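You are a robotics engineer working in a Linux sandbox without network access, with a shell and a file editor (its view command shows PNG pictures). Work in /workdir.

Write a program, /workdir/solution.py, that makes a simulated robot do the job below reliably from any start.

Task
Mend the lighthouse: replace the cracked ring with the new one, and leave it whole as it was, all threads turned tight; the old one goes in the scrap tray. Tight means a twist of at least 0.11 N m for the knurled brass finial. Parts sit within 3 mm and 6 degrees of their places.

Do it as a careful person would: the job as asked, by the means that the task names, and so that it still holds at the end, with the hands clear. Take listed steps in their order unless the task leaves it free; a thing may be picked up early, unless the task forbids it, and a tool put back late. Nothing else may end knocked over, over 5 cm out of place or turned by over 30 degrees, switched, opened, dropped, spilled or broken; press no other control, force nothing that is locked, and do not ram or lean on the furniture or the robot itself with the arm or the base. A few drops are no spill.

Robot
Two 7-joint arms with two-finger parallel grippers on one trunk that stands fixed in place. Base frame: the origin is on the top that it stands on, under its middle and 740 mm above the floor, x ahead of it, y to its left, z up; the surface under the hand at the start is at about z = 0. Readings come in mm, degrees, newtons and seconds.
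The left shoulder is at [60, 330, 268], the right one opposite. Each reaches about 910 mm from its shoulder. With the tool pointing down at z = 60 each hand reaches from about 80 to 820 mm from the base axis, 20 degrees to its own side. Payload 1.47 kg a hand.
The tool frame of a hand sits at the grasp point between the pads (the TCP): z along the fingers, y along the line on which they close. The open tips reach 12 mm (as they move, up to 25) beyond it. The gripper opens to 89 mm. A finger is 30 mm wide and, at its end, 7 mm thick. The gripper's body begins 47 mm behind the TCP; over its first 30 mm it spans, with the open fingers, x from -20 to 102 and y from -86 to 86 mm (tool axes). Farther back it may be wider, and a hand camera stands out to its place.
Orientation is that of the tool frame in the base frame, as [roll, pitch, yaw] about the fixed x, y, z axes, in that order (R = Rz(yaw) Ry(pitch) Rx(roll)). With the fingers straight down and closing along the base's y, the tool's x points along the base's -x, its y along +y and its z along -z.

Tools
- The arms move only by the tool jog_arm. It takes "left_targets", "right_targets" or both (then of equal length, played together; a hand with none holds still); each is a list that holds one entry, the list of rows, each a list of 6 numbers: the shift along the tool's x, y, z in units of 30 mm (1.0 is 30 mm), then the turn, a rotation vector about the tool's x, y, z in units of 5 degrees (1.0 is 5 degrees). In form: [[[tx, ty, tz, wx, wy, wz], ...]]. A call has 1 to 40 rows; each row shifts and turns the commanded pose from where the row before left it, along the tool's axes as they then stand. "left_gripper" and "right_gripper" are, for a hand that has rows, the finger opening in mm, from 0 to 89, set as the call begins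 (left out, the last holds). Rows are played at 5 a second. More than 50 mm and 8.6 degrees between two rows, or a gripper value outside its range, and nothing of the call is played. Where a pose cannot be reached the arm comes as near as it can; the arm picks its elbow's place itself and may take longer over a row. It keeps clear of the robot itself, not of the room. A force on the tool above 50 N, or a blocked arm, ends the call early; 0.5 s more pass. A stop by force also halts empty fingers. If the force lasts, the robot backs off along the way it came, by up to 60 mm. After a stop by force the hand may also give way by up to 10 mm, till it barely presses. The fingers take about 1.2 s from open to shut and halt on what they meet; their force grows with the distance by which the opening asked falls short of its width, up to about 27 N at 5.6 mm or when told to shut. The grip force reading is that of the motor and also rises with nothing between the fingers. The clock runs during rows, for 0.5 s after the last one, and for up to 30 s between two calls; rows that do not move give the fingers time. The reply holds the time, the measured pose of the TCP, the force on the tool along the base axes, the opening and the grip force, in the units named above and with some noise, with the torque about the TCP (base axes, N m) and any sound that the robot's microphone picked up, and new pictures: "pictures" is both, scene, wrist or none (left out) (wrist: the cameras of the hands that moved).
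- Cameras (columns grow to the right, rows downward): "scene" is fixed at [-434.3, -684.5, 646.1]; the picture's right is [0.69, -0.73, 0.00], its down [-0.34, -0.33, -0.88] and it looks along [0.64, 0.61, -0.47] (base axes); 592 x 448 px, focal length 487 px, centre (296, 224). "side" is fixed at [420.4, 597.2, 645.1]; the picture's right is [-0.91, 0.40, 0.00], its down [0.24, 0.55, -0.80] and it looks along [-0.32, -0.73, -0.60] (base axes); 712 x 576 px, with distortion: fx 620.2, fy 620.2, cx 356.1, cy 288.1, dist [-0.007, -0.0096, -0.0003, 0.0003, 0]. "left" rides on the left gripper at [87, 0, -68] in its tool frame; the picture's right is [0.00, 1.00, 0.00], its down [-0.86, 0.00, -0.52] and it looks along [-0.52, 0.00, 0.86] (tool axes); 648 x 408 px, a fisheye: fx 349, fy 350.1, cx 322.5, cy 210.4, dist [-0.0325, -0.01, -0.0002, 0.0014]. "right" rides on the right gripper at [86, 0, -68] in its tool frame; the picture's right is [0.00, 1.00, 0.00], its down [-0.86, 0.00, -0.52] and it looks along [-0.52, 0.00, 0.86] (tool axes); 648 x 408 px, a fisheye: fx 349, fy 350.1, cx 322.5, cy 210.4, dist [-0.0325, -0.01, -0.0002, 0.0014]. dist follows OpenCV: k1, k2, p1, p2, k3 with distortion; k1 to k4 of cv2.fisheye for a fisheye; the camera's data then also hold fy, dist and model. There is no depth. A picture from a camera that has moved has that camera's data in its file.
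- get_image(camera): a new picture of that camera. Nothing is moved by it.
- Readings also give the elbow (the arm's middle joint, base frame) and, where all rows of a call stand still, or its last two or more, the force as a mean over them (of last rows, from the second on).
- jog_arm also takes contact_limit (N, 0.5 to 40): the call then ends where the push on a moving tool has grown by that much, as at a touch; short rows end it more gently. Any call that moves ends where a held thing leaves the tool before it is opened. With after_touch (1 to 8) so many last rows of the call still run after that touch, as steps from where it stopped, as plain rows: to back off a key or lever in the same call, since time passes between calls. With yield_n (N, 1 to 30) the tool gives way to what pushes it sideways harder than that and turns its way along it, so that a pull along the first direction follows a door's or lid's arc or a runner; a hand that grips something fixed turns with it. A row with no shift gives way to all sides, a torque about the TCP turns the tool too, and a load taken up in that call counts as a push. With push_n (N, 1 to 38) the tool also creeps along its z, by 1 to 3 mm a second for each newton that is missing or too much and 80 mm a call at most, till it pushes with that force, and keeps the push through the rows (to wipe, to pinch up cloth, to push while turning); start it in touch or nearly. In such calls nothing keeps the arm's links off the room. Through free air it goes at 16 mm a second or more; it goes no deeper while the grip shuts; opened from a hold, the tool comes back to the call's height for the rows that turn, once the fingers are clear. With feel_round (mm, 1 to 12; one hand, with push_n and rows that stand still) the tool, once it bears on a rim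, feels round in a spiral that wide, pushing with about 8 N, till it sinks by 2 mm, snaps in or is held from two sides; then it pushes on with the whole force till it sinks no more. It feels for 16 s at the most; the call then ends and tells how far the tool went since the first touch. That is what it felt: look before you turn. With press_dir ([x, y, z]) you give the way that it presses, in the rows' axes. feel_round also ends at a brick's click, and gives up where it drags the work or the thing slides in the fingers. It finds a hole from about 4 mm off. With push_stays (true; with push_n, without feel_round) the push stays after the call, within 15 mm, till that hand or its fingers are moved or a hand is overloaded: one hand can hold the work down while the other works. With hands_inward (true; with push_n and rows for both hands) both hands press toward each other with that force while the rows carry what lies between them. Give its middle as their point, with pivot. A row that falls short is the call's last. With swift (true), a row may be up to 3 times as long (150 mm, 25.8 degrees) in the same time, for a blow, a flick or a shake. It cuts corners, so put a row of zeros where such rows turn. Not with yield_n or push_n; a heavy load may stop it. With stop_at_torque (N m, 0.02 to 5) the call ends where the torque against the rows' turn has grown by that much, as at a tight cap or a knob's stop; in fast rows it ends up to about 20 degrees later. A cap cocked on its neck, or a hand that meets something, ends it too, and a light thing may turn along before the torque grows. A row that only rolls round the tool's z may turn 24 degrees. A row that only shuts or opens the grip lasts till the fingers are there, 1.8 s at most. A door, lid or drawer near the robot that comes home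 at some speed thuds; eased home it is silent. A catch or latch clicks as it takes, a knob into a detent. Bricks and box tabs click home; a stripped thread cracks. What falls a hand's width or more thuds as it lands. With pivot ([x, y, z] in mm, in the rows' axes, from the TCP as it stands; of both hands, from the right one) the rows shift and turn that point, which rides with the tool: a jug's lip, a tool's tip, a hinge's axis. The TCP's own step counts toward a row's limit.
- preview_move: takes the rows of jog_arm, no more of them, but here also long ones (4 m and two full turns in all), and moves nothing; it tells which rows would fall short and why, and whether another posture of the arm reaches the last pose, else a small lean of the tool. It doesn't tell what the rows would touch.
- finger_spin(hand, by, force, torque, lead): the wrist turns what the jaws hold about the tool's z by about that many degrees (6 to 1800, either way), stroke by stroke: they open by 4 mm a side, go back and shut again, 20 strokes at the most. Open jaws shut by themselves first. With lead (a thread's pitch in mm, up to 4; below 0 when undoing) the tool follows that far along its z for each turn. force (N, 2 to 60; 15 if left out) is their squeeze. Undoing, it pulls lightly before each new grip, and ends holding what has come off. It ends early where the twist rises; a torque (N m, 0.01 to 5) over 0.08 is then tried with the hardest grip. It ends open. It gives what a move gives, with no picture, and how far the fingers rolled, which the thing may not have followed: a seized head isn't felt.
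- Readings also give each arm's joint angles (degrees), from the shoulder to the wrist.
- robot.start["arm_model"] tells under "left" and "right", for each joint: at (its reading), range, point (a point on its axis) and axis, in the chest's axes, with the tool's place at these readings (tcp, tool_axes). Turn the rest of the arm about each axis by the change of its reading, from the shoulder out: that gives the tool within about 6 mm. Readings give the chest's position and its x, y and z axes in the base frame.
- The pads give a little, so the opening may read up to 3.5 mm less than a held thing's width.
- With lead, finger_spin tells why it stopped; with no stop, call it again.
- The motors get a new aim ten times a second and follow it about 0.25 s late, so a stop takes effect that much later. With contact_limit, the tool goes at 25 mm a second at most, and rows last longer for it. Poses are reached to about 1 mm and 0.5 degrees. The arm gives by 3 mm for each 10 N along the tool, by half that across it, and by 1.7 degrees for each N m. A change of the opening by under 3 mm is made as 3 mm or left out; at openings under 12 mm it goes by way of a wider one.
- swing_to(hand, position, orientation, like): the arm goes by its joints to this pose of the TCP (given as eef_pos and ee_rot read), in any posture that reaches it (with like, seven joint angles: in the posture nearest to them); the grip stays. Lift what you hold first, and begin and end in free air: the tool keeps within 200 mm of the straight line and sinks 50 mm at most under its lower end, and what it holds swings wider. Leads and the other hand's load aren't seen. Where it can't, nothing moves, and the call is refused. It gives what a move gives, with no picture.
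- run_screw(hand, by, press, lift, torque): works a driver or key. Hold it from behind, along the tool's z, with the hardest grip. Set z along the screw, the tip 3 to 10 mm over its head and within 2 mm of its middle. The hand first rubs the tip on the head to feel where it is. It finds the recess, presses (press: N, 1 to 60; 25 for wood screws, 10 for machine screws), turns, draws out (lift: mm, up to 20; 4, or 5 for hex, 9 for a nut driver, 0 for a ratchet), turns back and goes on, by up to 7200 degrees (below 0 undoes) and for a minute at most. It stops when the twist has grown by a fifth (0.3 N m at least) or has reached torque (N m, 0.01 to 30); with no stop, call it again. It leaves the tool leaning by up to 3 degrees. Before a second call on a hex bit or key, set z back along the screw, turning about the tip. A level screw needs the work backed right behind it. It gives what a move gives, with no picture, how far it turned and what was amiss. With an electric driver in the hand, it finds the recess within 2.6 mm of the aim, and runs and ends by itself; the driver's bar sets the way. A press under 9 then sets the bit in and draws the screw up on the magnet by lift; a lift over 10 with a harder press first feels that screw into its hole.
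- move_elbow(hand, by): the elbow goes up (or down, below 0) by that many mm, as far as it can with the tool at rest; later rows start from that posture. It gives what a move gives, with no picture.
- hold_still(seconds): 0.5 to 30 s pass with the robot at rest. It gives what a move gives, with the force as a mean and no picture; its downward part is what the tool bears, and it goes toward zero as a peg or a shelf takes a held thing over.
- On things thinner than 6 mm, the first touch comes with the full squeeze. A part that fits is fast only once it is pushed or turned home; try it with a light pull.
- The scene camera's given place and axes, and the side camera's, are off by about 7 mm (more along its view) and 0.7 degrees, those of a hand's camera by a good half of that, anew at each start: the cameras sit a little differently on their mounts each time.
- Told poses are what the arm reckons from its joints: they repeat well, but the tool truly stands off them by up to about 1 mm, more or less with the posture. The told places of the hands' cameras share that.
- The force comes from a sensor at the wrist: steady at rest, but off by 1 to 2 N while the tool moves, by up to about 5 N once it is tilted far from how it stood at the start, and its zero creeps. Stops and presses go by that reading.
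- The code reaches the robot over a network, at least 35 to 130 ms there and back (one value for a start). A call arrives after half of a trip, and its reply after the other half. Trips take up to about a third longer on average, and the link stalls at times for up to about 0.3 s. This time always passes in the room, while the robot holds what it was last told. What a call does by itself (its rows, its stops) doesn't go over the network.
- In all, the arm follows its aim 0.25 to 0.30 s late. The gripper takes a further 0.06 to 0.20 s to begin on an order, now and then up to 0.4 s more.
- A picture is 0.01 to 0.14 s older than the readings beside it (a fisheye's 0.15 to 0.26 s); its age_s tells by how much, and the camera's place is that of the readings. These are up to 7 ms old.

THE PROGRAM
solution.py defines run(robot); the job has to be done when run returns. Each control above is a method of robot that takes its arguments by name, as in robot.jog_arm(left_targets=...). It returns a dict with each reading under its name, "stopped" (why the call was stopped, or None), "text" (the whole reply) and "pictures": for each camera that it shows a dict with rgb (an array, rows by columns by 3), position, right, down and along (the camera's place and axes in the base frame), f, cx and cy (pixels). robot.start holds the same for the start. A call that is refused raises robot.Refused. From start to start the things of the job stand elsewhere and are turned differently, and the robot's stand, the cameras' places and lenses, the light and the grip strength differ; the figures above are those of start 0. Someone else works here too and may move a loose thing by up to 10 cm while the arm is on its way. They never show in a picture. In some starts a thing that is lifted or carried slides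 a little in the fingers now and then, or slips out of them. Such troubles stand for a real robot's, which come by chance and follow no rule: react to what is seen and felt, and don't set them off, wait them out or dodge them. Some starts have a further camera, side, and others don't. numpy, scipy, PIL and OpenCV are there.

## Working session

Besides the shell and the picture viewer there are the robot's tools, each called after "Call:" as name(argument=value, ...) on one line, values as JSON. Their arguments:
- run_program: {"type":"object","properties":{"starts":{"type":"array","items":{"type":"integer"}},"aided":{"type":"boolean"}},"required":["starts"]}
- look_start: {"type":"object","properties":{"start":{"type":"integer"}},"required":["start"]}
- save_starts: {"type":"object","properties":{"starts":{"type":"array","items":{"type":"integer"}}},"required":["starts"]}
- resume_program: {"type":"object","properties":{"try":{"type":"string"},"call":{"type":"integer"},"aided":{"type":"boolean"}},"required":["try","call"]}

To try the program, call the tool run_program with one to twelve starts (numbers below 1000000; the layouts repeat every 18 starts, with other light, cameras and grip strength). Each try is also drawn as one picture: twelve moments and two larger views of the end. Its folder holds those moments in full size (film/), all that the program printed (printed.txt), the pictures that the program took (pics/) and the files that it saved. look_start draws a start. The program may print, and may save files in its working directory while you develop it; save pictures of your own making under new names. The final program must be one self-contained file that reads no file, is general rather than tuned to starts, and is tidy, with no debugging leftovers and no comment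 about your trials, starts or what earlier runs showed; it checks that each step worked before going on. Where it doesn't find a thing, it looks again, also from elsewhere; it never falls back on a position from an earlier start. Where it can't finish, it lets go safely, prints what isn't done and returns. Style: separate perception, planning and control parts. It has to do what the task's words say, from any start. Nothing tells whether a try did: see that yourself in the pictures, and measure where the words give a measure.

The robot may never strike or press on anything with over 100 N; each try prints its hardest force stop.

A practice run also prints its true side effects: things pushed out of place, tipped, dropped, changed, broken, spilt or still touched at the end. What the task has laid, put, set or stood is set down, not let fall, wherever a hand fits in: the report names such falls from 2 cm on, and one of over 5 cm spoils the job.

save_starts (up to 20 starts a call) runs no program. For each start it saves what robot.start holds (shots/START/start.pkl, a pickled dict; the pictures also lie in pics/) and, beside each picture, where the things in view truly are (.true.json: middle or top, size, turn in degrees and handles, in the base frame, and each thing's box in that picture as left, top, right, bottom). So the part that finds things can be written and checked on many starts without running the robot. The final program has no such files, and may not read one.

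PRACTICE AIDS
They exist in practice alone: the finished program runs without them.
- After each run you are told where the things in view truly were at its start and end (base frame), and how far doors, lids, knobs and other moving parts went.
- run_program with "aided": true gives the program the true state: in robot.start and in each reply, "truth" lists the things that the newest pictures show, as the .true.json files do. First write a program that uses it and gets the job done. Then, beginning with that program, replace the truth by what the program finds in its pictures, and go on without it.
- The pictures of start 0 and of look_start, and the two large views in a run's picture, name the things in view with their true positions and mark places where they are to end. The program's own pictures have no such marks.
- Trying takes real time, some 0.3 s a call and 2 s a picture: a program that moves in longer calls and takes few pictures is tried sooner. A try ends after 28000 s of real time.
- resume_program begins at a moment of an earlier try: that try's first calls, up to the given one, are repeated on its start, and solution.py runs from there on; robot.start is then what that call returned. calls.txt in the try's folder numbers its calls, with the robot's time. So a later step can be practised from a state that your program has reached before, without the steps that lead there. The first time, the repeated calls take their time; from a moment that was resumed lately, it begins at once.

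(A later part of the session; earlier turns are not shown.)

```bash
cd /workdir && cat src/a_head.py src/b_models.py
```

```text
"""Mend the lighthouse: swap the cracked ring for the new one and screw the finial tight.

The file has four parts: the models of the things, perception, planning and control.
Lengths are in mm and angles in degrees, in the base frame unless a name says otherwise.
"""
import heapq
from contextlib import contextmanager, suppress
from dataclasses import dataclass, replace
from itertools import product

import cv2
import numpy as np
from scipy.optimize import least_squares
from scipy.spatial.transform import Rotation

UP = np.array([0.0, 0.0, 1.0])


class Trouble(Exception):
    """A step did not work out."""


def wrap(angle, period=360.0):
    return (angle + period / 2) % period - period / 2


def heading(angle):
    """Level unit vector (or vectors) at this azimuth."""
    a = np.radians(angle)
    return np.stack([np.cos(a), np.sin(a), np.zeros_like(a)], -1)


def azimuth(v):
    return np.degrees(np.arctan2(v[..., 1], v[..., 0]))


def unit(v):
    return v / np.maximum(np.linalg.norm(v, axis=-1, keepdims=True), 1e-9)


def at(xy, z):
    return np.array([xy[0], xy[1], z], float)


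def gap(a, b):
    """Level distance between two places."""
    return float(np.hypot(a[0] - b[0], a[1] - b[1]))


def circle(radius, z=0.0, n=48):
    return radius * heading(np.arange(n) * 360.0 / n) + z * UP


def turned(angle):
    return Rotation.from_euler('z', angle, degrees=True).as_matrix()


def frame_along(axis):
    """A rotation whose z is this axis."""
    side = unit(np.cross([0.0, 1.0, 0.0] if abs(axis[1]) < 0.9 else [1.0, 0.0, 0.0], axis))
    return np.column_stack([side, np.cross(axis, side), axis])


# ======================================================================================
# Models of the things
# ======================================================================================

@dataclass(frozen=True)
class Shape:
    """A round thing as the camera sees it; profiles are (radius, height) pairs."""
    colour: str
    profile: tuple            # outline of the coloured body
    marks: tuple = ()         # circles that show on its top
    framed: bool = False      # pale trim lies round the colour, so its edges are told by hue
    flats: tuple = (0, 0)     # half lengths of the straight sides of an oblong thing
    bare: float = 0.0         # radius within which the colour is missing

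    @property
    def radius(self):
        return max(r for r, _ in self.profile) + min(self.flats)

    @property
    def height(self):
        return max(z for _, z in self.profile)

    def body(self):
        points = np.vstack([circle(r, z, 90) for r, z in self.profile])
        return points + np.sign(points) * at(self.flats, 0)

    def resting(self, place, lean, yaw):
        """Origin and axes of the thing when it rests at this place, leaning toward yaw."""
        frame = Rotation.from_euler('yz', [lean, yaw], degrees=True).as_matrix()
        if not lean:
            return place, frame
        return place - at(self.height / 2 * frame[:, 2], (self.body() @ frame[2]).min()), frame


@dataclass(frozen=True)
class Bars:
    """Upright bars, evenly spaced round a part, that show how it is turned."""
    count: int
    radius: float
    heights: tuple
    side: int                 # they stand out on the side toward the camera (1) or on the far side (-1)


@dataclass(frozen=True)
class Kind:
    """A part of the lighthouse and the way in which it is held."""
    shape: Shape
    seat: float               # height of its underside in the finished lighthouse
    width: float              # finger opening when it is held
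    grip: tuple               # middle of its underside in the tool frame: x, z
    tilt: float = 0.0         # lean of the hand while the part is upright
    period: float = 360.0     # turn after which it looks the same
    spare: float = 16.0       # how much wider than it the fingers open to take it
    shallow: tuple = ()       # tilts of the hand for grips that get it out of a tight spot
    rests: tuple = (0, 90)    # leans at which it may come to lie after a fall
    squeeze: float = 0.0      # opening asked to carry it; shutting on a pointed top would shoot it out
    faceted: bool = False     # it may turn in the fingers, unless they meet two of its flats
    bars: Bars = None


SEA = Shape('blue', ((69.9, 9.8),), bare=56)
TRAY = Shape('grey', ((8, 25),), framed=True, flats=(57, 47))
RING = Kind(Shape('red', ((27.5, 0), (23.5, 30)), ((23.5, 30), (3.5, 30))),
            seat=52, width=52.5, grip=(-7.5, 29.9), tilt=-30, period=90, spare=20,
            shallow=(0, -20, 20), rests=(0, 97.6, 180))
GALLERY = Kind(Shape('dark', ((26, 0), (28.8, 2.3), (28.6, 20)), ((3.5, 7.4),)),
               seat=82, width=57.5, grip=(0, 24.4), faceted=True, bars=Bars(24, 28.1, (11, 12, 16, 17), -1))
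LANTERN = Kind(Shape('yellow', ((17.3, 4.8), (16.8, 28)), ((16.8, 28), (3.5, 28)), framed=True),
               seat=89, width=34.9, grip=(0, 39.4), faceted=True, bars=Bars(8, 17.5, (12, 14, 16, 18, 20), 1))
ROOF = Kind(Shape('green', ((23.9, 0), (23.9, 9), (6, 20)), ((23.9, 9), (3.5, 20))),
            seat=117, width=47.7, grip=(0, 24.7), rests=(0, 90, 148, 180), squeeze=44.5, faceted=True)
FINIAL = Kind(Shape('yellow', ((11.2, 4.1), (11.2, 14.1), (0.3, 22)), ((11.2, 14.1),)),
              seat=137, width=22.9, grip=(0, 27.5), rests=(0, 90, 144), squeeze=20.2)

ROCK_STEPS = ((75, 12), (57, 26))           # radius and height of its rim and of its island
ROD_TOP = 146.0
THREAD_PITCH, THREAD_START = 1.0, 143.0     # the finial's underside lies there before it is screwed on
TIGHT = 0.11                  # N m
TRAY_FLOOR = 4.0
FACET = 22.5                  # the angle that a flat takes up; an edge between two lies over each window
WINDOW_HEIGHTS = np.arange(12.0, 18.5)
TILTS = (-60.0, 25.0)         # between these the hand's body stays off the table


def hand_frame(az, tilt):
    """Tool axes with the fingers down and the camera toward az; tilt leans the wrist that way."""
    return Rotation.from_euler('yxz', [-tilt, 180, az], degrees=True).as_matrix()


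@dataclass(frozen=True)
class Stance:
    """A pose of the tool. az is not wrapped: less the arm's bearing, it is the wrist's roll."""
    point: np.ndarray
    az: float
    tilt: float = 0.0

    @property
    def frame(self):
        return hand_frame(self.az, self.tilt)

    @property
    def wrist(self):
        return self.point - 200 * self.frame[:, 2]

    def shifted(self, by):
        return replace(self, point=self.point + by)

    def at_height(self, z):
        return replace(self, point=at(self.point, z))


@dataclass(frozen=True)
class Hold:
    """How a part lies in the fingers."""
    kind: Kind
    offset: np.ndarray        # middle of its underside, in the tool frame
    tilt: float               # of the hand, at which the part is upright
    lean: float = 0.0         # of a fallen part where it is taken or set down, toward the camera's side

    @staticmethod
    def usual(kind):
        return Hold(kind, np.array([kind.grip[0], 0, kind.grip[1]]), kind.tilt)

    @staticmethod
    def shallow(kind, tilt):
        """With the finger tips high enough to pass over the rim of the rock."""
        tips = ROCK_STEPS[0][1] + 2 + 15 * abs(np.sin(np.radians(tilt)))
        return Hold(kind, tip_reach(kind.width) * UP - tips * hand_frame(0, tilt)[2], tilt)

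    @staticmethod
    def sideways(kind, lean, tilt):
        """Of a fallen part, by its widest belt; None where the pads do not get down to that."""
        origin, frame = kind.shape.resting(np.zeros(3), lean, 0)
        belt = origin + frame[:, 2] * np.mean([z for r, z in kind.shape.profile if r > 0.8 * kind.shape.radius])
        hand, aside = hand_frame(0, tilt), -4 * np.sign(lean)
        depth = min((belt[2] - 2 - 15 * abs(hand[2, 0]) - aside * hand[2, 0]) / -hand[2, 2], 10)
        offset = (origin - belt) @ hand + [aside, 0, tip_reach(kind.width) - depth]
        return Hold(kind, offset, tilt - lean, lean) if depth >= 4 else None

    def righted(self):
        """The hold for setting a fallen part down on its next rest toward upright, and the lean that is left over."""
        due = np.sign(self.lean) * (self.kind.rests[1] if abs(self.lean) > self.kind.rests[1] else 0)
        lean = np.clip(self.tilt + due, *TILTS) - self.tilt
        return replace(self, lean=lean), abs(lean - due)

    def clears_rod(self):
        """Whether the rod's tip misses the palm while the part is on its seat."""
        x, _, z = self.offset + (ROD_TOP - self.kind.seat) * hand_frame(0, self.tilt)[2]
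        return z > -46 or x > 32

    def pose(self, origin, frame):
        """Origin and axes of the part, given those of the tool."""
        return origin + frame @ self.offset, frame @ hand_frame(0, self.tilt).T

    def stance(self, place, az):
        """The stance in which the part rests at this place."""
        origin = self.kind.shape.resting(place, self.lean, az)[0] if self.lean else place
        return Stance(origin - hand_frame(az, self.tilt + self.lean) @ self.offset, az, self.tilt + self.lean)

    def taken(self, place, origin, frame):
        """The hold that comes about when a tool at this pose shuts on a part at this place."""
        return self.righted()[0] if self.lean else replace(self, offset=(place - origin) @ frame * [1, 0, 1])


def tip_reach(opening):
    """How far the finger tips stand out beyond the TCP."""
    return 12.7 + 55 * (np.sqrt(1 - ((opening / 2 - 8.9) / 55) ** 2) - 0.7643)


def finger_pieces(opening):
    """Corners of the fingers and their links in the tool frame, as convex pieces."""
    tip = tip_reach(opening)
    pad = ((15, 0, tip), (15, 8, tip), (15, 0, tip - 42), (15, 11, tip - 42))
    shank = ((9, 8, tip - 8), (11, 20, tip - 38), (11, 0, -47), (11, 22, -47))
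    link = ((13, 0, tip - 42), (13, 24, tip - 42), (13, 0, -47), (13, 44, -47))
    return [np.array([[sx * x, side * (opening / 2 + out), z] for x, out, z in piece for sx in (-1, 1)])
            for piece in (pad, shank, link) for side in (-1, 1)]


def box_points(xs, ys, zs, spacing=22.0):
    lines = [np.linspace(low, high, int(np.ceil((high - low) / spacing)) + 1) for low, high in (xs, ys, zs)]
    return np.stack(np.meshgrid(*lines), -1).reshape(-1, 3)


def hand_points(opening):
    """Points that span the fingers, the gripper, its camera and the wrist, in the tool frame."""
    return np.vstack(finger_pieces(opening)
                     + [box_points((-20, 20), (-86, 86), (-47, -47)), box_points((40, 104), (-32, 32), (-77, -50))]
                     + [circle(42 if z > -90 else 50, z, 12) for z in range(-76, -260, -25)])


@dataclass(frozen=True)
class Block:
    """Something that the hand keeps clear of: an upright cylinder or a rounded box."""
    place: np.ndarray         # middle of its underside
    radius: float
    height: float
    flats: tuple = (0, 0)
    yaw: float = 0.0

    def level_distance(self, points):
        q = (points - self.place) @ turned(self.yaw) if self.yaw else points - self.place
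        return np.linalg.norm(np.maximum(abs(q[..., :2]) - self.flats, 0), axis=-1) - self.radius

    def distance(self, points):
        level = self.level_distance(points)
        upright = abs(points[..., 2] - self.place[2] - self.height / 2) - self.height / 2
        return np.hypot(np.maximum(level, 0), np.maximum(upright, 0)) + np.minimum(np.maximum(level, upright), 0)


SHOULDERS = {'left': at((60, 330), 0), 'right': at((60, -330), 0)}
ROBOT_BLOCKS = [Block(at((0, 0), 0), 45, 80), Block(at((-18, 0), 80), 4, 20, (92, 24))] \
    + [Block(at((-9 - 18 * k, 0), 100 + 75 * k), 20, 75) for k in range(4)] \
    + [Block(shoulder, 62, 330) for shoulder in SHOULDERS.values()]
```

```bash
cd /workdir && sed -n 1,300p src/f_job.py
```

```text
# ======================================================================================
# Control: the job
# ======================================================================================

SEEN, SURE = 0.2, 0.55        # agreements: enough where a thing is expected, and where it is not
ATTEMPTS = 12                 # for each step
NUDGES = np.vstack([np.zeros((2, 3)), circle(1.0, n=4), circle(2.2, n=6), circle(4.0, n=10)])
WRINGING = ((0.09, 45), (0.125, 21), (0.15, 15), (0.15, 15))    # N m, and the turn within which each is due


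class Job:
    """Does the steps in their order. Each step looks, acts and checks, and can be taken up again."""

    def __init__(self, robot):
        self.setbacks = (Trouble, robot.Refused, ValueError, cv2.error)     # the last two from fits to poor pictures
        self.arms = [Arm(robot, side) for side in SHOULDERS]
        self.scene = Scene()
        self.planner = Planner(self.scene, self.arms, self.can_do)
        self.reseated = []        # parts that were taken off again because they sat high or askew
        self.tight = False

    def steps(self):
        scene = self.scene
        return [(self.survey,)] \
            + [(self.bring, part, 'table') for part in reversed(scene.upper)] \
            + [(self.bring, scene.old, 'tray')] \
            + [(self.bring, part, 'rod') for part in [scene.new] + scene.upper] \
            + [(self.tighten,), (self.check_scrap,)]

    def attempt(self, step, *arguments):
        for _ in range(ATTEMPTS):
            try:
                self.back_off()
                return step(*arguments)
            except self.setbacks as trouble:
                print(f'Trying again: {trouble}.')
        raise Trouble('a step failed too often')

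    def unfinished(self):
        scene = self.scene
        wanted = [(scene.old, 'tray', 'in the scrap tray')] \
            + [(part, 'rod', 'on the lighthouse') for part in [scene.new] + scene.upper]
        return [f'the {part.name} is not {words}' for part, where, words in wanted if part.where != where] \
            + ([] if self.tight else ['the finial has not been tightened'])

    # ---- moving about

    def rest(self, arm):
        goal = self.planner.resting(arm)
        if np.linalg.norm(arm.origin - goal.point) > 10 or abs(arm.stance.az - goal.az) > 10:
            routes = list(self.planner.routes(arm, goal))
            arm.go(next(filter(arm.reaches, routes), routes[0]))
            arm.lift_elbow()

    def make_way_for(self, arm):
        for other in self.arms:
            if other is not arm:
                self.rest(other)

    def can_do(self, visit):
        self.make_way_for(visit.arm)
        stances = self.planner.route(visit.arm, visit.ready) + visit.stances()[1:]
        return visit.arm.reaches(stances + [stances[-1].at_height(max(LOW_WAY, visit.ready.point[2]))])

    @contextmanager
    def trying(self, visit):
        """Remember the visit if it goes wrong, so that the planner looks for another way."""
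        self.planner.failed.append(visit)
        yield
        self.planner.failed.pop()

    def travel(self, visit, opening=None):
        self.make_way_for(visit.arm)
        with self.trying(visit):
            visit.arm.go(self.planner.route(visit.arm, visit.ready), None if visit.arm.part else opening)
        visit.arm.lift_elbow()

    def back_off(self):
        """Bring a hand that is in among things back to free air; it lets go of what it has not taken.

        A flipped wrist is turned back as soon as its hand is empty.
        """
        for arm in self.arms:
            if arm.way_out is not None:
                if arm.part is None:
                    arm.set_fingers(max(arm.opening + 12, 36))
                self.come_out(arm)
            if arm.part is None and flipped(arm.joints):
                arm.unflip(self.planner.resting(arm))

    def come_out(self, arm):
        if arm.part and gap(arm.origin, self.scene.rock.place) < 25:
            arm.relieve()
            if not arm.slide(arm.way_out.point[2], 5.0):
                raise Trouble(f'the {arm.part.name} does not come off the rod')
        elif arm.part:
            arm.go([arm.stance.at_height(arm.way_out.point[2])])
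        else:
            arm.go([replace(arm.stance, point=arm.way_out.point)])
        arm.way_out = None

    # ---- looking

    def look(self, arm):
        """A new picture; the hold of a held part is read from it, and the part is then left out."""
        view = arm.look()
        if arm.part:
            hold, score = (fit_slid if arm.part.kind is FINIAL else fit_held)(view, arm.hold)
            if score > 0.3:
                arm.hold = hold
            view.hide(arm.part.shape, *arm.hold.pose(view.origin, view.frame))
        elif arm.origin[2] > 150:
            self.scene.table.add(view)
        return view

    def locate(self, view, thing, reach=16.0):
        """Renew the place of a thing from a picture that should show it; returns how far it has moved."""
        yaws = thing.yaw + np.arange(-30, 31, 10) if thing.lean % 180 else None
        seen = fit_resting([view], thing.shape, thing.place, reach, thing.lean, yaws)
        moved = gap(seen.place, thing.place)
        if seen.score < (SEEN if moved < 3 else SURE):
            if cover(view, thing.shape, thing.place) > 0.7 or hidden(view.position, thing.place):
                return 0.0
            thing.where = 'lost'
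            raise Trouble(f'the {thing.name} is not where it was')
        thing.place, thing.yaw = seen.place, seen.yaw
        return moved

    def find(self, thing, views=()):
        """Look from one place after another till two pictures from different sides agree on the thing."""
        around = [] if thing.place is None else [thing.place + 70 * heading(a) for a in (0, 120, 240)]
        spots = [(spot, []) for spot in around + [at((300, y), 0) for y in (0, 260, -260, 520, -520)]]
        views, hints = list(views), []
        others = self.scene.blocks([thing] + ([] if thing.kind is None else [self.scene.tray]))
        rests = thing.kind.rests if thing.shaken else [0]
        for _ in range(16):
            while spots and not views:
                spot, eyes = spots.pop(0)
                visit = self.planner.lookout(self.arms, spot, HIGH_WAY, eyes=eyes)
                if visit:
                    self.travel(visit, 89)
                    views.append(self.look(visit.arm))
            if not views:
                break
            view, doubts = views.pop(0), []
            for seen in search(view, thing.shape, rests):
                if seen.score < SURE or hidden(view.position, seen.place, others):
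                    continue
                eyes = [eye for place, eye in hints if gap(seen.place, place) < 35]
                if any(parallax(seen.place, view.position, eye) > 10 for eye in eyes):
                    thing.where = 'tray' if self.scene.in_tray(seen.place) else 'table'
                    thing.place = at(seen.place, TRAY_FLOOR if thing.where == 'tray' else 0)
                    thing.yaw, thing.lean = seen.yaw, seen.lean
                    return
                hints.append((seen.place, view.position))
                doubts.append((seen.place, eyes + [view.position]))
            spots = doubts + spots
        raise Trouble(f'the {thing.name} is nowhere to be seen')

    def find_on_rod(self, part):
        """Whether a part that went missing over the rod has slid down it."""
        rock = self.scene.rock
        if part.kind is None or part.place is None or gap(part.place, rock.place) > 25:
            return False
        for view in self.close_views(self.arms, rock.place, 200, 2):
            self.locate(view, rock)
            if fit_on_rod(view, part.shape, rock.place, part.kind.seat).score > 0.35:
                part.where, part.shaken = 'rod', False
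                return True
        return False

    def close_views(self, arms, place, z, count):
        """Pictures of a place from one side after another."""
        eyes = []
        while len(eyes) < count:
            visit = self.planner.lookout(arms, place, z, (35, 70), eyes)
            if visit is None:
                return
            self.travel(visit, 89)
            eyes.append(visit.eye)
            yield self.look(visit.arm)

    def inspect(self, part):
        """See which way up a part lies that may have tipped over."""
        visit = self.planner.lookout(self.arms, part.place, 120, (35, 70))
        if visit is None:
            raise Trouble(f'no hand gets near the {part.name}')
        self.calibrate(visit.arm)
        views = list(self.close_views([visit.arm], part.place, 120, 3))
        seen = fit_fallen(views, part.kind, part.place) if views else None
        if seen is None or seen.score < SEEN:
            part.where = 'lost'
            self.scene.shunned.append(Block(part.place, 20, 30))
            raise Trouble(f'the {part.name} does not show from close by')
        part.place, part.yaw, part.lean, part.shaken = seen.place, seen.yaw, seen.lean, bool(seen.lean)

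    def recover(self, thing):
        if not self.find_on_rod(thing):
            self.find(thing)
            if thing.shaken:
                self.inspect(thing)

    def survey(self):
        """Bring both hands to rest and find the lighthouse, the tray and the new ring."""
        scene = self.scene
        leftward = sum(arm.origin[1] for arm in self.arms) > 0
        for arm in self.arms if leftward else self.arms[::-1]:
            self.rest(arm)
        views = [self.look(arm) for arm in self.arms]
        for thing in (scene.rock, scene.tray, scene.new):
            if thing.where == 'lost':
                self.find(thing, views)
        visit = self.planner.lookout(self.arms, scene.rock.place, HIGH_WAY)
        if visit:
            self.travel(visit)
            self.locate(self.look(visit.arm), scene.rock, 30)

    def calibrated_arms(self):
        return [arm for arm in self.arms if arm.camera.calibrated]

    def calibrate(self, arm):
        """Find how the hand's camera sits on its mount, from pictures of the lighthouse from all sides."""
        if arm.camera.calibrated:
            return
        arm.camera.attempts += 1
        rock, visit = self.scene.rock, self.planner.sweep([arm], +1)
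        first = visit.ready.at_height(200)
        stops = [self.planner.lookout([arm], rock.place, z, (aside,)) for z, aside in ((310, 0), (200, 100))] \
            + [replace(visit, ready=replace(first, az=first.az + share * visit.sweep)) for share in (0, 1, 0.5)]
        views = []
        for stop in filter(None, stops):
            self.travel(stop, 89)
            views.append(self.look(arm))
        stack = [part.kind for part in self.scene.stack()]
        rock.where = 'lost'       # it is searched for anew if the pictures do not bear it out
        rock.place = calibrate(views, rock.place, stack[-2:] if FINIAL in stack else stack[-1:])
        rock.where = 'table'

    def read_windows(self, ring, supposed=0.0):
        """The yaw of a ring's windows, from as many sides as it takes to be sure."""
        votes, on_rod = np.zeros(90), ring.where == 'rod'
        arms, z = (self.calibrated_arms(), 185) if on_rod else (self.arms, 130)
        for view in self.close_views(arms, self.scene.place_of(ring), z, 4):
            self.locate(view, self.scene.rock if on_rod else ring)
            votes += window_votes(view, self.scene.place_of(ring))
            if votes.max() > 0.25:
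                break
        yaw = window_yaw(votes)
        if yaw is None:
            print(f'The windows of the {ring.name} could not be made out.')
        return supposed if yaw is None else yaw

    def note_windows(self, ring):
        """See how far a ring is turned from the way the cracked one sat."""
        ring.twist = self.read_windows(ring, self.scene.facing + ring.twist) - self.scene.facing

    # ---- taking and putting

    def holding(self):
        """The arm that holds a part, or None."""
        return next((arm for arm in self.arms if arm.part), None)

    def bring(self, part, where):
        """Get a part onto the table, into the tray or onto the rod, from wherever it is."""
        scene = self.scene
        for _ in range(16):
            if part.where == where:
                return
            self.back_off()
            arm = self.holding()
            lost = [thing for thing in [scene.rock, scene.tray] + scene.parts if thing.where == 'lost']
            if arm and (arm.part is not part or where == 'table'):
                self.deliver(arm, 'table')
            elif lost:
                self.recover(lost[0])
            elif arm:
                self.deliver(arm, where)
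            elif not self.fetch(part, where):
                self.make_room(part)
        raise Trouble(f'the {part.name} has not got to its place')

    def make_room(self, part):
        """Move away one of the loose parts that keep the fingers from this one, which may have leant on it."""
        if not any(self.fetch(other, 'table') for other in self.scene.neighbours(part)):
            raise Trouble(f'no hand can get at the {part.name}')
        self.deliver(self.holding(), 'table')
        if part.shaken:
            self.inspect(part)

    def fetch(self, part, where):
        """Take a part that is to go there; tells whether a hand could get at it."""
        scene = self.scene
        if part.kind.faceted and scene.facing is None:
            scene.facing = self.read_windows(scene.old)
        visit, relaying = self.planner.pick(part, where)
        if visit and part is scene.new and where == 'rod' and not relaying:
            self.note_windows(part)
            visit, relaying = self.planner.pick(part, where)
        if visit is None:
            return False
```

```bash
cd /workdir && sed -n 300,600p src/f_job.py
```

```text
            return False
        self.calibrate(visit.arm)
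        visit.arm.relaying = relaying
        with self.trying(visit):
            self.take(visit, part)
        return True

    def deliver(self, arm, where):
        """Put the held part there, or else on the table to be taken anew."""
        part = arm.part
        visit = None if where == 'table' or arm.relaying else self.planner.put(arm, part, where)
        if visit is None:
            part.relays += where != 'table'
            visit, where = self.planner.park(arm, part, for_both=where != 'table'), 'table'
        with self.trying(visit):
            if where == 'rod':
                self.thread_on(visit)
            else:
                self.set_down(visit, where)

    def sight(self, view, part):
        """Where a part that is about to be taken stands. Glare may hide one on the rod; the fingers will tell."""
        self.locate(view, self.scene.rock if part.where == 'rod' else part)
        place = self.scene.place_of(part)
        if part.where == 'rod':
            seen = fit_on_rod(view, part.shape, self.scene.rock.place, part.kind.seat)
            if seen.score > SEEN and seen.place[2] > part.kind.seat + 1.5:
                place = at(place, seen.place[2])
        yaw = bar_yaw(view, part.kind.bars, place) if part.kind.bars and not part.lean else None
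        if yaw is not None:
            part.note_bars(yaw)
        return place

    def missed(self, part):
        """Note that a part is not where or not as the fingers expected it."""
        part.where, part.place, part.shaken = 'lost', at(self.scene.place_of(part), 0), True
        return Trouble(f'the fingers missed the {part.name}')

    def take(self, visit, part):
        """Go down round a part, grip it and lift it clear."""
        arm, kind = visit.arm, part.kind
        self.travel(visit, kind.width + kind.spare)
        place = self.sight(self.look(arm), part)
        if gap(place, visit.place) > 25:
            raise Trouble(f'the {part.name} has been moved')
        visit = make_visit(arm, place, part.where, visit.hold, visit.goal.az, visit.sweep)
        self.go_in(visit)
        if part.where != 'rod':
            self.locate(self.look(arm), part, 8)
            place = part.place
        if visit.sweep:
            hold = self.unscrew(visit)
        else:
            arm.trim(visit.hold.stance(place, visit.goal.az))
            hold = visit.hold.taken(place, arm.origin, arm.frame)
            if not arm.shut_on(kind):
                raise self.missed(part)
        arm.part, arm.hold, arm.taken_at = part, hold, arm.stance.az
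        part.where, part.lean = 'hand', 0.0
        self.come_out(arm)

    @staticmethod
    def go_in(visit):
        """From ready to the goal, slowly wherever the hand may touch something."""
        arm = visit.arm
        arm.trim(visit.ready, 2.0)
        arm.way_out = visit.ready
        if arm.feel(visit.goal) and arm.origin[2] > visit.goal.point[2] + 2.5:
            raise Trouble('the hand touched something on its way down')

    def let_go(self, arm, where, wider):
        arm.set_fingers(arm.part_with(where).kind.width + wider)
        self.come_out(arm)

    def set_down(self, visit, where):
        """Stand the held part on the table or in the tray."""
        arm, part, scene, place = visit.arm, visit.arm.part, self.scene, visit.place
        self.travel(visit)
        view = self.look(arm)
        if where == 'tray':
            if self.locate(view, scene.tray, 24) > 30:
                raise Trouble('the tray has been moved')
            place = at(scene.tray.place, TRAY_FLOOR)
        elif shows_something(view, place, 50):
            scene.shunned.append(Block(place, 30, 30))
            raise Trouble('the spot on the table is taken')
        visit = make_visit(arm, place, where, arm.hold, visit.goal.az)
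        self.go_in(replace(visit, goal=visit.goal.shifted((15 if part.shaken else 7) * UP)))
        if not arm.feel(visit.goal.shifted(-8 * UP), 1.2, 2.5):
            raise Trouble(f'the {part.name} met nothing to stand on')
        arm.relieve()
        self.let_go(arm, where, 11 if where == 'tray' else 16)
        if part.shaken:
            part.where = 'lost'
        else:
            self.locate(self.look(arm), part)

    def thread_on(self, visit):
        """Lower the held part over the rod onto its seat; the finial is started on its thread."""
        arm, part = visit.arm, visit.arm.part
        self.travel(visit)
        if not any(self.enter(visit, nudge) for nudge in NUDGES):
            arm.relaying = True
            raise Trouble(f'the {part.name} does not go onto the rod')
        if visit.sweep:
            self.catch_thread(visit)
            return
        seated = arm.height_for(part.kind.seat)
        if arm.slide(seated - 6, 1.2, 6.0) or arm.origin[2] > seated + 4:
            raise Trouble(f'the {part.name} does not come down on its seat')
        self.let_go(arm, 'rod', part.kind.spare)
        high = self.sight(self.look(arm), part)[2] > part.kind.seat + 3
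        if part.kind is RING:
            self.note_windows(part)
        if (high or abs(wrap(part.twist, part.kind.period)) > 5) and part not in self.reseated:
            self.reseated.append(part)
            self.fetch(part, 'rod')
            raise Trouble(f'the {part.name} did not look seated')

    def enter(self, visit, nudge):
        """Try to get the held part over the rod, this far beside the aim; tells whether it went on."""
        arm, part = visit.arm, visit.arm.part
        if not nudge.any():
            self.aim(arm, part, visit.goal.az)
        above = arm.hold.stance(at(self.scene.rock.place + nudge, ROD_TOP + 5), visit.goal.az)
        arm.way_out = above.shifted(19 * UP)
        arm.trim(above)
        arm.slide(arm.height_for(ROD_TOP - 12), 1.2, 4.0)
        depth = arm.height_for(ROD_TOP) - arm.origin[2]
        if visit.sweep:
            entered = depth > 1.5
        else:
            entered = depth > 8 and arm.slide(arm.height_for(part.kind.seat + 7), 5.0)
        if not entered:
            self.come_out(arm)
        return entered

    def aim(self, arm, part, az):
        """Hover over the rod till a picture shows the held part upright above it."""
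        for _ in range(3):
            self.locate(self.look(arm), self.scene.rock)
            if arm.relaying:
                raise Trouble(f'the {part.name} has slid in the fingers')
            ready = make_visit(arm, self.scene.seat(part), 'rod', arm.hold, az).ready
            if gap(ready.point, arm.origin) < 4 and abs(ready.tilt - arm.stance.tilt) < 3:
                return
            arm.go([ready])

    def check_scrap(self):
        """See that the cracked ring still lies in the tray."""
        scene = self.scene
        self.bring(scene.old, 'tray')
        visit = self.planner.lookout(self.arms, scene.tray.place, LOW_WAY)
        if visit:
            self.travel(visit, 89)
            view = self.look(visit.arm)
            if min(cover(view, thing.shape, thing.place) for thing in (scene.tray, scene.old)) < 0.4:
                scene.tray.where = scene.old.where = 'lost'
                raise Trouble('the tray or the cracked ring has been moved')

    # ---- the finial

    def roll_back(self, arm, goal):
        """Let go of the finial and bring the open hand round to where the next stroke begins."""
        if arm.opening < FINIAL.width + 8 or abs(goal.az - arm.stance.az) > 3:
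            rise = goal.point[2] - arm.origin[2] + arm.push[2] / PUSH_STIFFNESS
            arm.roll(goal.az - arm.stance.az, rise, FINIAL.width + 12)
        arm.trim(goal, 1.1)

    def stroke(self, arm, angle, **settings):
        """Grip the finial and turn it, never pulling, which would turn the lighthouse along.

        Tells whether a stop ended the turn.
        """
        stopped = arm.roll(angle, min(0.0, THREAD_PITCH * angle / 360), 0, **settings)
        if not arm.grips(FINIAL):
            arm.set_fingers(0)
        if not arm.grips(FINIAL):
            raise self.missed(self.scene.finial)
        return stopped

    @staticmethod
    def centred(arm, goal):
        """A hand that turns off the rod's axis is pulled aside by twice its error; this makes up for it."""
        pulled = np.hypot(*arm.push[:2]) > 1.5
        return goal.shifted(at(arm.origin - goal.point, 0) / 2) if pulled else goal

    @staticmethod
    def comes_off(arm):
        """Pull lightly at the gripped finial; tells whether it came up."""
        return arm.slide(arm.origin[2] + 7, 1.0, 4.0)

    def unscrew(self, visit):
        """Undo the finial stroke by stroke till it can be lifted; returns its hold."""
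        arm, goal = visit.arm, visit.goal
        lead = THREAD_PITCH * visit.sweep / 360
        for z in visit.place[2] + np.arange(0, 9.5, lead):
            self.roll_back(arm, goal.at_height(min(z, THREAD_START) + FINIAL.grip[1]))
            self.stroke(arm, visit.sweep)
            goal = self.centred(arm, goal)
            if z + lead > THREAD_START - 0.1:
                arm.set_fingers(FINIAL.squeeze)
                arm.relieve()
                hold = visit.hold.taken(at(goal.point, THREAD_START), arm.origin, arm.frame)
                if self.comes_off(arm):
                    return hold
        raise Trouble('the finial does not come off')

    def catch_thread(self, visit):
        """Give the held finial its first turn, and let go only if it then withstands a light pull."""
        arm = visit.arm
        arm.roll(visit.sweep, THREAD_PITCH * visit.sweep / 360, stop_at_torque=0.1)
        if self.comes_off(arm):
            arm.relaying = True
            raise Trouble('the finial has not caught its thread')
        self.let_go(arm, 'rod', 13)

    def tighten(self):
        """Run the finial down its thread till it bears, then turn it tight."""
        scene, finial = self.scene, self.scene.finial
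        self.bring(finial, 'rod')
        if scene.rock.where == 'lost':
            self.find(scene.rock)
        visit = self.planner.sweep(self.calibrated_arms(), -1)
        arm = visit.arm
        self.travel(visit, FINIAL.width + 12)
        self.sight(self.look(arm), finial)
        visit = make_visit(arm, scene.seat(finial) - UP, 'rod', visit.hold, visit.goal.az, visit.sweep)
        self.go_in(visit)
        goal, twist, turns = visit.goal, 0.0, 0.0
        while turns < 8 and not twist:
            self.roll_back(arm, goal)
            bears = self.stroke(arm, visit.sweep, stop_at_torque=0.06)
            turns += max(goal.az - arm.stance.az, 45) / 360
            if bears:
                twist = self.wring(arm, goal)
            else:
                goal = self.centred(arm, goal)
        arm.set_fingers(FINIAL.width + 12)
        self.come_out(arm)
        if self.sight(self.look(arm), finial)[2] > FINIAL.seat + 2.5:
            raise Trouble('the finial has not come down on the roof')
        if twist <= TIGHT:
            raise Trouble('the finial does not get tight')
        print(f'The finial bore a twist of {twist} N m.')
        self.tight = True

    def wring(self, arm, goal):
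        """Turn the finial on slowly against rising torques; returns the greatest that it bore."""
        borne = 0.0
        for torque, angle in WRINGING:
            self.roll_back(arm, goal)
            if not self.stroke(arm, -angle, step=1.5, stop_at_torque=torque):
                return borne
            borne = torque
        # The hand springs back after a stop, so the last turn has none.
        self.roll_back(arm, goal)
        self.stroke(arm, -10, step=2.5)
        return borne

    def wind_up(self):
        """Set down whatever a hand still holds and bring both hands clear."""
        for arm in self.arms:
            try:
                if arm.part and arm.way_out and gap(arm.origin, self.scene.rock.place) < 25:
                    self.let_go(arm, 'rod', arm.part.kind.spare)
                if arm.part:
                    self.attempt(self.bring, arm.part, 'table')
                self.attempt(self.rest, arm)
            except self.setbacks as trouble:
                print(f'The {arm.side} hand could not be brought to rest: {trouble}.')


def run(robot):
    job = Job(robot)
    try:
        for step in job.steps():
            job.attempt(*step)
    except Trouble as trouble:
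        print(f'Giving up: {trouble}.')
    job.wind_up()
    missing = job.unfinished()
    print('Not done: ' + '; '.join(missing) + '.' if missing else 'The lighthouse is mended.')
```

```bash
cd /workdir && grep -n "def fit_held" -A62 src/c_see.py; ls runs | tail -20
```

```text
480:def fit_held(view, last):
481-    """The hold that a picture of the held part shows, and the agreement there."""
482-    shape = last.kind.shape
483-    sight = unit((last.offset - shape.height / 2 * UP - view.camera.place) * [1, 0, 1])
484-    ways = np.array([np.cross([0, 1, 0], sight), [0, 1, 0], sight])
485-
486-    def hold_of(x):
487-        return replace(last, offset=last.offset + x[:3] @ ways, tilt=last.tilt + x[3])
488-
489-    def pose_of(x):
490-        return hold_of(x).pose(view.origin, view.frame)
491-
492-    shifts = square(12, 1.0)[:, [0, 2, 1]]
493-    coarse = []
494-    for lean in (0, -8, 8, -16, 16):
495-        origin, frame = pose_of(np.array([0, 0, 0, lean]))
496-        score = contrast(outline(view, shape, origin, frame), shape.colour,
497-                         origin + shifts @ ways @ view.frame.T, frame, 4.0)
498-        score -= 0.004 * (abs(shifts[:, 0]) + abs(lean)) + 10 / shape.radius ** 2 * abs(shifts[:, 2]) \
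499-            + 0.3 * ramp((shifts @ ways)[:, 2], -1.5, -6)
500-        coarse.append((score.max(), *shifts[np.argmax(score)], lean))
501-    x = refine([view], shape, pose_of, max(coarse)[1:], np.array([3, 1, (shape.radius / 22) ** 3, 3]))
502-    return hold_of(x), agreement(view, shape, *pose_of(x))
503-
504-
505-def fit_slid(view, last):
506-    """As fit_held, for a part whose sheen blurs its outline: only its slide along its own axis is read."""
507-    shape = last.kind.shape
508-
509-    def hold_of(x):
510-        return replace(last, offset=last.offset - x[0] * hand_frame(0, last.tilt)[2])
511-
512-    def pose_of(x):
513-        return hold_of(x).pose(view.origin, view.frame)
514-
515-    slide = max(np.arange(-2, 10.1, 0.5), key=lambda s: agreement(view, shape, *pose_of([s])) - 0.02 * abs(s))
516-    x = refine([view], shape, pose_of, [slide], 3.0)
517-    return hold_of(x), agreement(view, shape, *pose_of(x))
518-
519-
520-def shows_something(view, place, radius):
521-    """Whether any of the job's things shows on the table round this place."""
522-    points = np.stack([place + circle(r, 8) for r in np.arange(5, radius, 5)])
523-    uv = view.project(points)
524-    coloured = sum(view.mask(colour) for colour in ('red', 'yellow', 'green', 'blue', 'grey', 'dark'))
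525-    return np.mean(sample(coloured * view.clear, uv) > 0.7) > 0.03
070_start260
071_start254
072_start261
072_start262
072_start263
072_start264
072_start265
072_start266
072_start267
072_start268
072_start269
072_start270
072_start271
072_start272
073_start252
073_start254
073_start258
073_start262
073_start263
073_start264
```

```bash
cd /workdir && sed -n 1,110p src/d_plan.py; sed -n 312,400p src/d_plan.py
```

```text
# ======================================================================================
# Planning
# ======================================================================================

LOW_WAY, HIGH_WAY, REST_HEIGHT = 225.0, 345.0, 400.0    # heights of the TCP on its way
TALLEST = 290.0                                         # unknown things are taken to be this tall
FREE_ROUND = 540.0                                      # farther from the robot they may be walls
MOST_ROLL = 145.0                                       # of the wrist, either way
MOST_REACH = 730.0                                      # from the shoulder to the wrist
SAFE_REACH = 320.0                                      # with the wrist nearer, the elbow stands out behind
USUAL_JOINTS = [0, -25, 0, 113, 0, 90, 0]               # of an arm at rest


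@dataclass(eq=False)
class Thing:
    """What is known of a thing: where is 'rod', 'table', 'tray', 'hand' or 'lost'."""
    name: str
    shape: Shape
    where: str = 'lost'
    place: np.ndarray = None  # middle of its underside, as last known
    kind: Kind = None         # of a part of the lighthouse
    yaw: float = 0.0          # of the tray, or that toward which a fallen part leans
    lean: float = 0.0
    twist: float = 0.0        # how far a part is turned from the way it belongs
    bars_due: float = None    # the yaw of its bars as it belongs
    shaken: bool = False      # it may have tipped over since it was last seen
    relays: int = 0           # how often it has been set down only to be taken anew

    def note_bars(self, yaw):
        """Correct the twist by the yaw at which the bars were seen, where that is clearly another."""
        if self.bars_due is None:
            self.bars_due = yaw - self.twist
        off = wrap(yaw - self.twist - self.bars_due, 360 / self.kind.bars.count)
        self.twist += off if abs(off) > 4 else 0

    def block(self):
        radius, height = self.shape.radius - min(self.shape.flats), self.shape.height
        if self.lean % 180:
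            return Block(self.place, np.hypot(radius, height / 2), 2 * radius)
        return Block(self.place, radius, height, self.shape.flats, self.yaw)


def new_part(name, kind, where):
    return Thing(name, kind.shape, where, kind=kind)


class Scene:
    """The things of the job and the table round them."""

    def __init__(self):
        self.rock, self.tray = Thing('lighthouse', SEA), Thing('scrap tray', TRAY)
        self.old, self.new = new_part('cracked ring', RING, 'rod'), new_part('new ring', RING, 'lost')
        self.upper = [new_part(name, kind, 'rod') for name, kind in
                      (('gallery', GALLERY), ('lantern', LANTERN), ('roof', ROOF), ('finial', FINIAL))]
        self.finial = self.upper[-1]
        self.parts = [self.old, self.new] + self.upper
        self.facing = None    # the yaw of the cracked ring's windows as it sat
        self.table = TableMap()
        self.shunned = []     # spots that turned out to be taken

    def seat(self, part):
        return at(self.rock.place, part.kind.seat)

    def place_of(self, part):
        return self.seat(part) if part.where == 'rod' else part.place

    def off_flats(self, part, az):
        """How far a hand at this azimuth is turned from meeting a part's flats."""
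        return wrap(az - self.facing - part.twist - FACET / 2, FACET) if part.kind.faceted else 0.0

    def stack(self):
        return [part for part in self.parts if part.where == 'rod']

    def blocks(self, without=()):
        blocks = ROBOT_BLOCKS + self.shunned
        if self.rock.place is not None and self.rock not in without:
            top = max([RING.seat] + [p.kind.seat + p.shape.height for p in self.stack()])
            blocks = blocks + [Block(self.rock.place, radius, height)
                               for radius, height in (*ROCK_STEPS, (33, top), (14, ROD_TOP))]
        return blocks + [thing.block() for thing in [self.tray] + self.parts
                         if thing.where in ('table', 'tray') and thing not in without]

    def neighbours(self, part):
        """The loose parts that stand close enough to keep the fingers from this one, nearest first."""
        loose = [other for other in self.parts if other is not part and other.where in ('table', 'tray')]
        return sorted((other for other in loose if gap(other.place, self.place_of(part)) < 100),
                      key=lambda other: gap(other.place, self.place_of(part)))

    def in_tray(self, place):
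        return self.tray.where == 'table' and self.tray.block().level_distance(place) < -8

    def room(self):
        """A plan of the distance to what has not been seen as table or as a known thing."""
        return self.table.room([(b.place, b.radius + np.hypot(*b.flats) + 35) for b in self.blocks()])


def hidden(eye, place, blocks=ROBOT_BLOCKS):
    """Whether one of these blocks stands at a place, or between it and a camera."""
    line = np.linspace(eye, place + 15 * UP, 24)
    return min(block.distance(line).min() for block in blocks) < 8


def farthest(z):
    """How far from its shoulder a wrist reaches at this height."""
    return np.sqrt(MOST_REACH ** 2 - (z - 170) ** 2)


def raised(shoulder, stance, z, least, most):
    """The stance lifted to a height and shifted in or out, so that the wrist's reach stays between these bounds."""
    stance = stance.at_height(max(z, stance.point[2]))

    # ---- visits to choose from

    def sweeps(self, arm, place, hold, sense):
        """Visits to the top of the rod in which the hand rolls as far as it may."""
        visits = [make_visit(arm, place, 'rod', hold, az, sense * sweep)
                  for sweep in (180, 130, 80) for az in self.azimuths(arm, place, 20) + sense * 10]
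        return self.priced(visits, 40, [self.scene.rock], lambda visit: (180 - abs(visit.sweep)) / 30)

    def picks(self, arm, part, hold):
        scene, place = self.scene, self.scene.place_of(part)
        if part is scene.finial and part.where == 'rod':
            return self.sweeps(arm, place, hold, +1)
        azimuths = self.azimuths(arm, place)
        azimuths = np.unique(np.round([azimuths, azimuths - scene.off_flats(part, azimuths)], 2))
        visits = [make_visit(arm, place, part.where, hold, az) for az in azimuths]
        below = {'rod': scene.rock, 'tray': scene.tray}.get(part.where)
        return self.priced(visits, part.kind.width + part.kind.spare, [part, below],
                           lambda visit: min(abs(scene.off_flats(part, visit.goal.az)), 3))

    def puts(self, arm, part, where, hold):
        """Visits that put a part on the rod or in the tray, whichever way round it comes to lie."""
        scene = self.scene
        if where == 'rod' and not hold.clears_rod():
            return []
        if part is scene.finial:
            return self.sweeps(arm, scene.seat(part), hold, -1)
        place = scene.seat(part) if where == 'rod' else at(scene.tray.place, TRAY_FLOOR)
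        visits = [make_visit(arm, place, where, hold, az) for az in self.azimuths(arm, place)]
        return self.priced(visits, part.kind.width + 12, [part, scene.rock if where == 'rod' else scene.tray])

    def fitting(self, puts, part, where, twist):
        """Those of the puts that leave the part the right way round; twist is its own less the hand's azimuth."""
        if where != 'rod' or part is self.scene.finial:
            return puts
        return [put for put in puts if abs(wrap(put.goal.az + twist, part.kind.period)) <= 5]

    def parking_spots(self, part, users):
        """Spots of bare table near the lighthouse that suit these arms, with their costs."""
        scene = self.scene
        spots = np.round(scene.rock.place) + square(400, 20.0)
        room = read_plan(scene.room(), spots)
        apart = np.min([block.level_distance(spots) for block in scene.blocks([part])], 0)
        cost = np.linalg.norm(spots - scene.rock.place, axis=1) / 90 + 3 * ramp(apart, 115, 55) \
            + 3 * ramp(room, 150, 60) + 3 * ramp(spots[:, 0], 190, 90)
        for user in users:
            cost += 1.5 * self.stretch(user, spots + 330 * UP) \
                + 3 * ramp(np.linalg.norm(spots - user.shoulder, axis=1), 320, 240)
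        cost[(room < 55) | (apart < 55) | (read_plan(band_mean(scene.table.bare, 0, 45), spots) < 0.97)] = np.inf
        chosen = []
        while len(chosen) < 10 and cost.min() < np.inf:
            spot = spots[np.argmin(cost)]
            chosen.append((spot, cost.min()))
            cost[np.linalg.norm(spots - spot, axis=1) < 35] = np.inf
        return chosen

    # ---- choices

    def pick(self, part, where):
        """How to take a part that is to go there, or None; and whether it has to be set down and taken anew."""
        if part.lean:
            return self.righting(part), True
        usual = Hold.usual(part.kind)
        picks = {arm: self.picks(arm, part, usual) for arm in self.arms}
        any_picks = sum(picks.values(), [])
        if part.where != 'rod':
            any_picks += [pick for arm in self.arms for tilt in part.kind.shallow
                          for pick in self.picks(arm, part, Hold.shallow(part.kind, tilt))]
        options = [([pick], self.changing_to(pick.arm) + 60) for pick in any_picks]
        direct = []
        for arm in self.arms if where != 'table' else ():
            puts = self.puts(arm, part, where, usual)
            direct += [([pick, put], self.changing_to(arm)) for pick in picks[arm]
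                       for put in self.fitting(puts, part, where, part.twist - pick.goal.az)]
            options += [([pick, put], self.changing_to(pick.arm) + 4 + 12 * part.relays)
                        for pick in any_picks for put in puts[:4]]
        option = self.choose(direct + options)
        return option and option[0][0], where != 'table' and not any(option is other for other in direct)

    def righting(self, part):
        """How to take a fallen part by its sides, so that tilting the hand brings it toward upright."""
        holds = [Hold.sideways(part.kind, sense * part.lean, tilt)
                 for sense in (1, -1) for tilt in np.arange(TILTS[1], TILTS[0], -10)]
        visits = []
        for hold in filter(lambda hold: hold and hold.righted()[1] < 35, holds):
            for arm in self.arms:
                bearing = arm.bearing(part.place)
                along = bearing + wrap(part.yaw + 180 * (hold.lean < 0) - bearing)
                visits += [make_visit(arm, part.place, part.where, hold, az)
```

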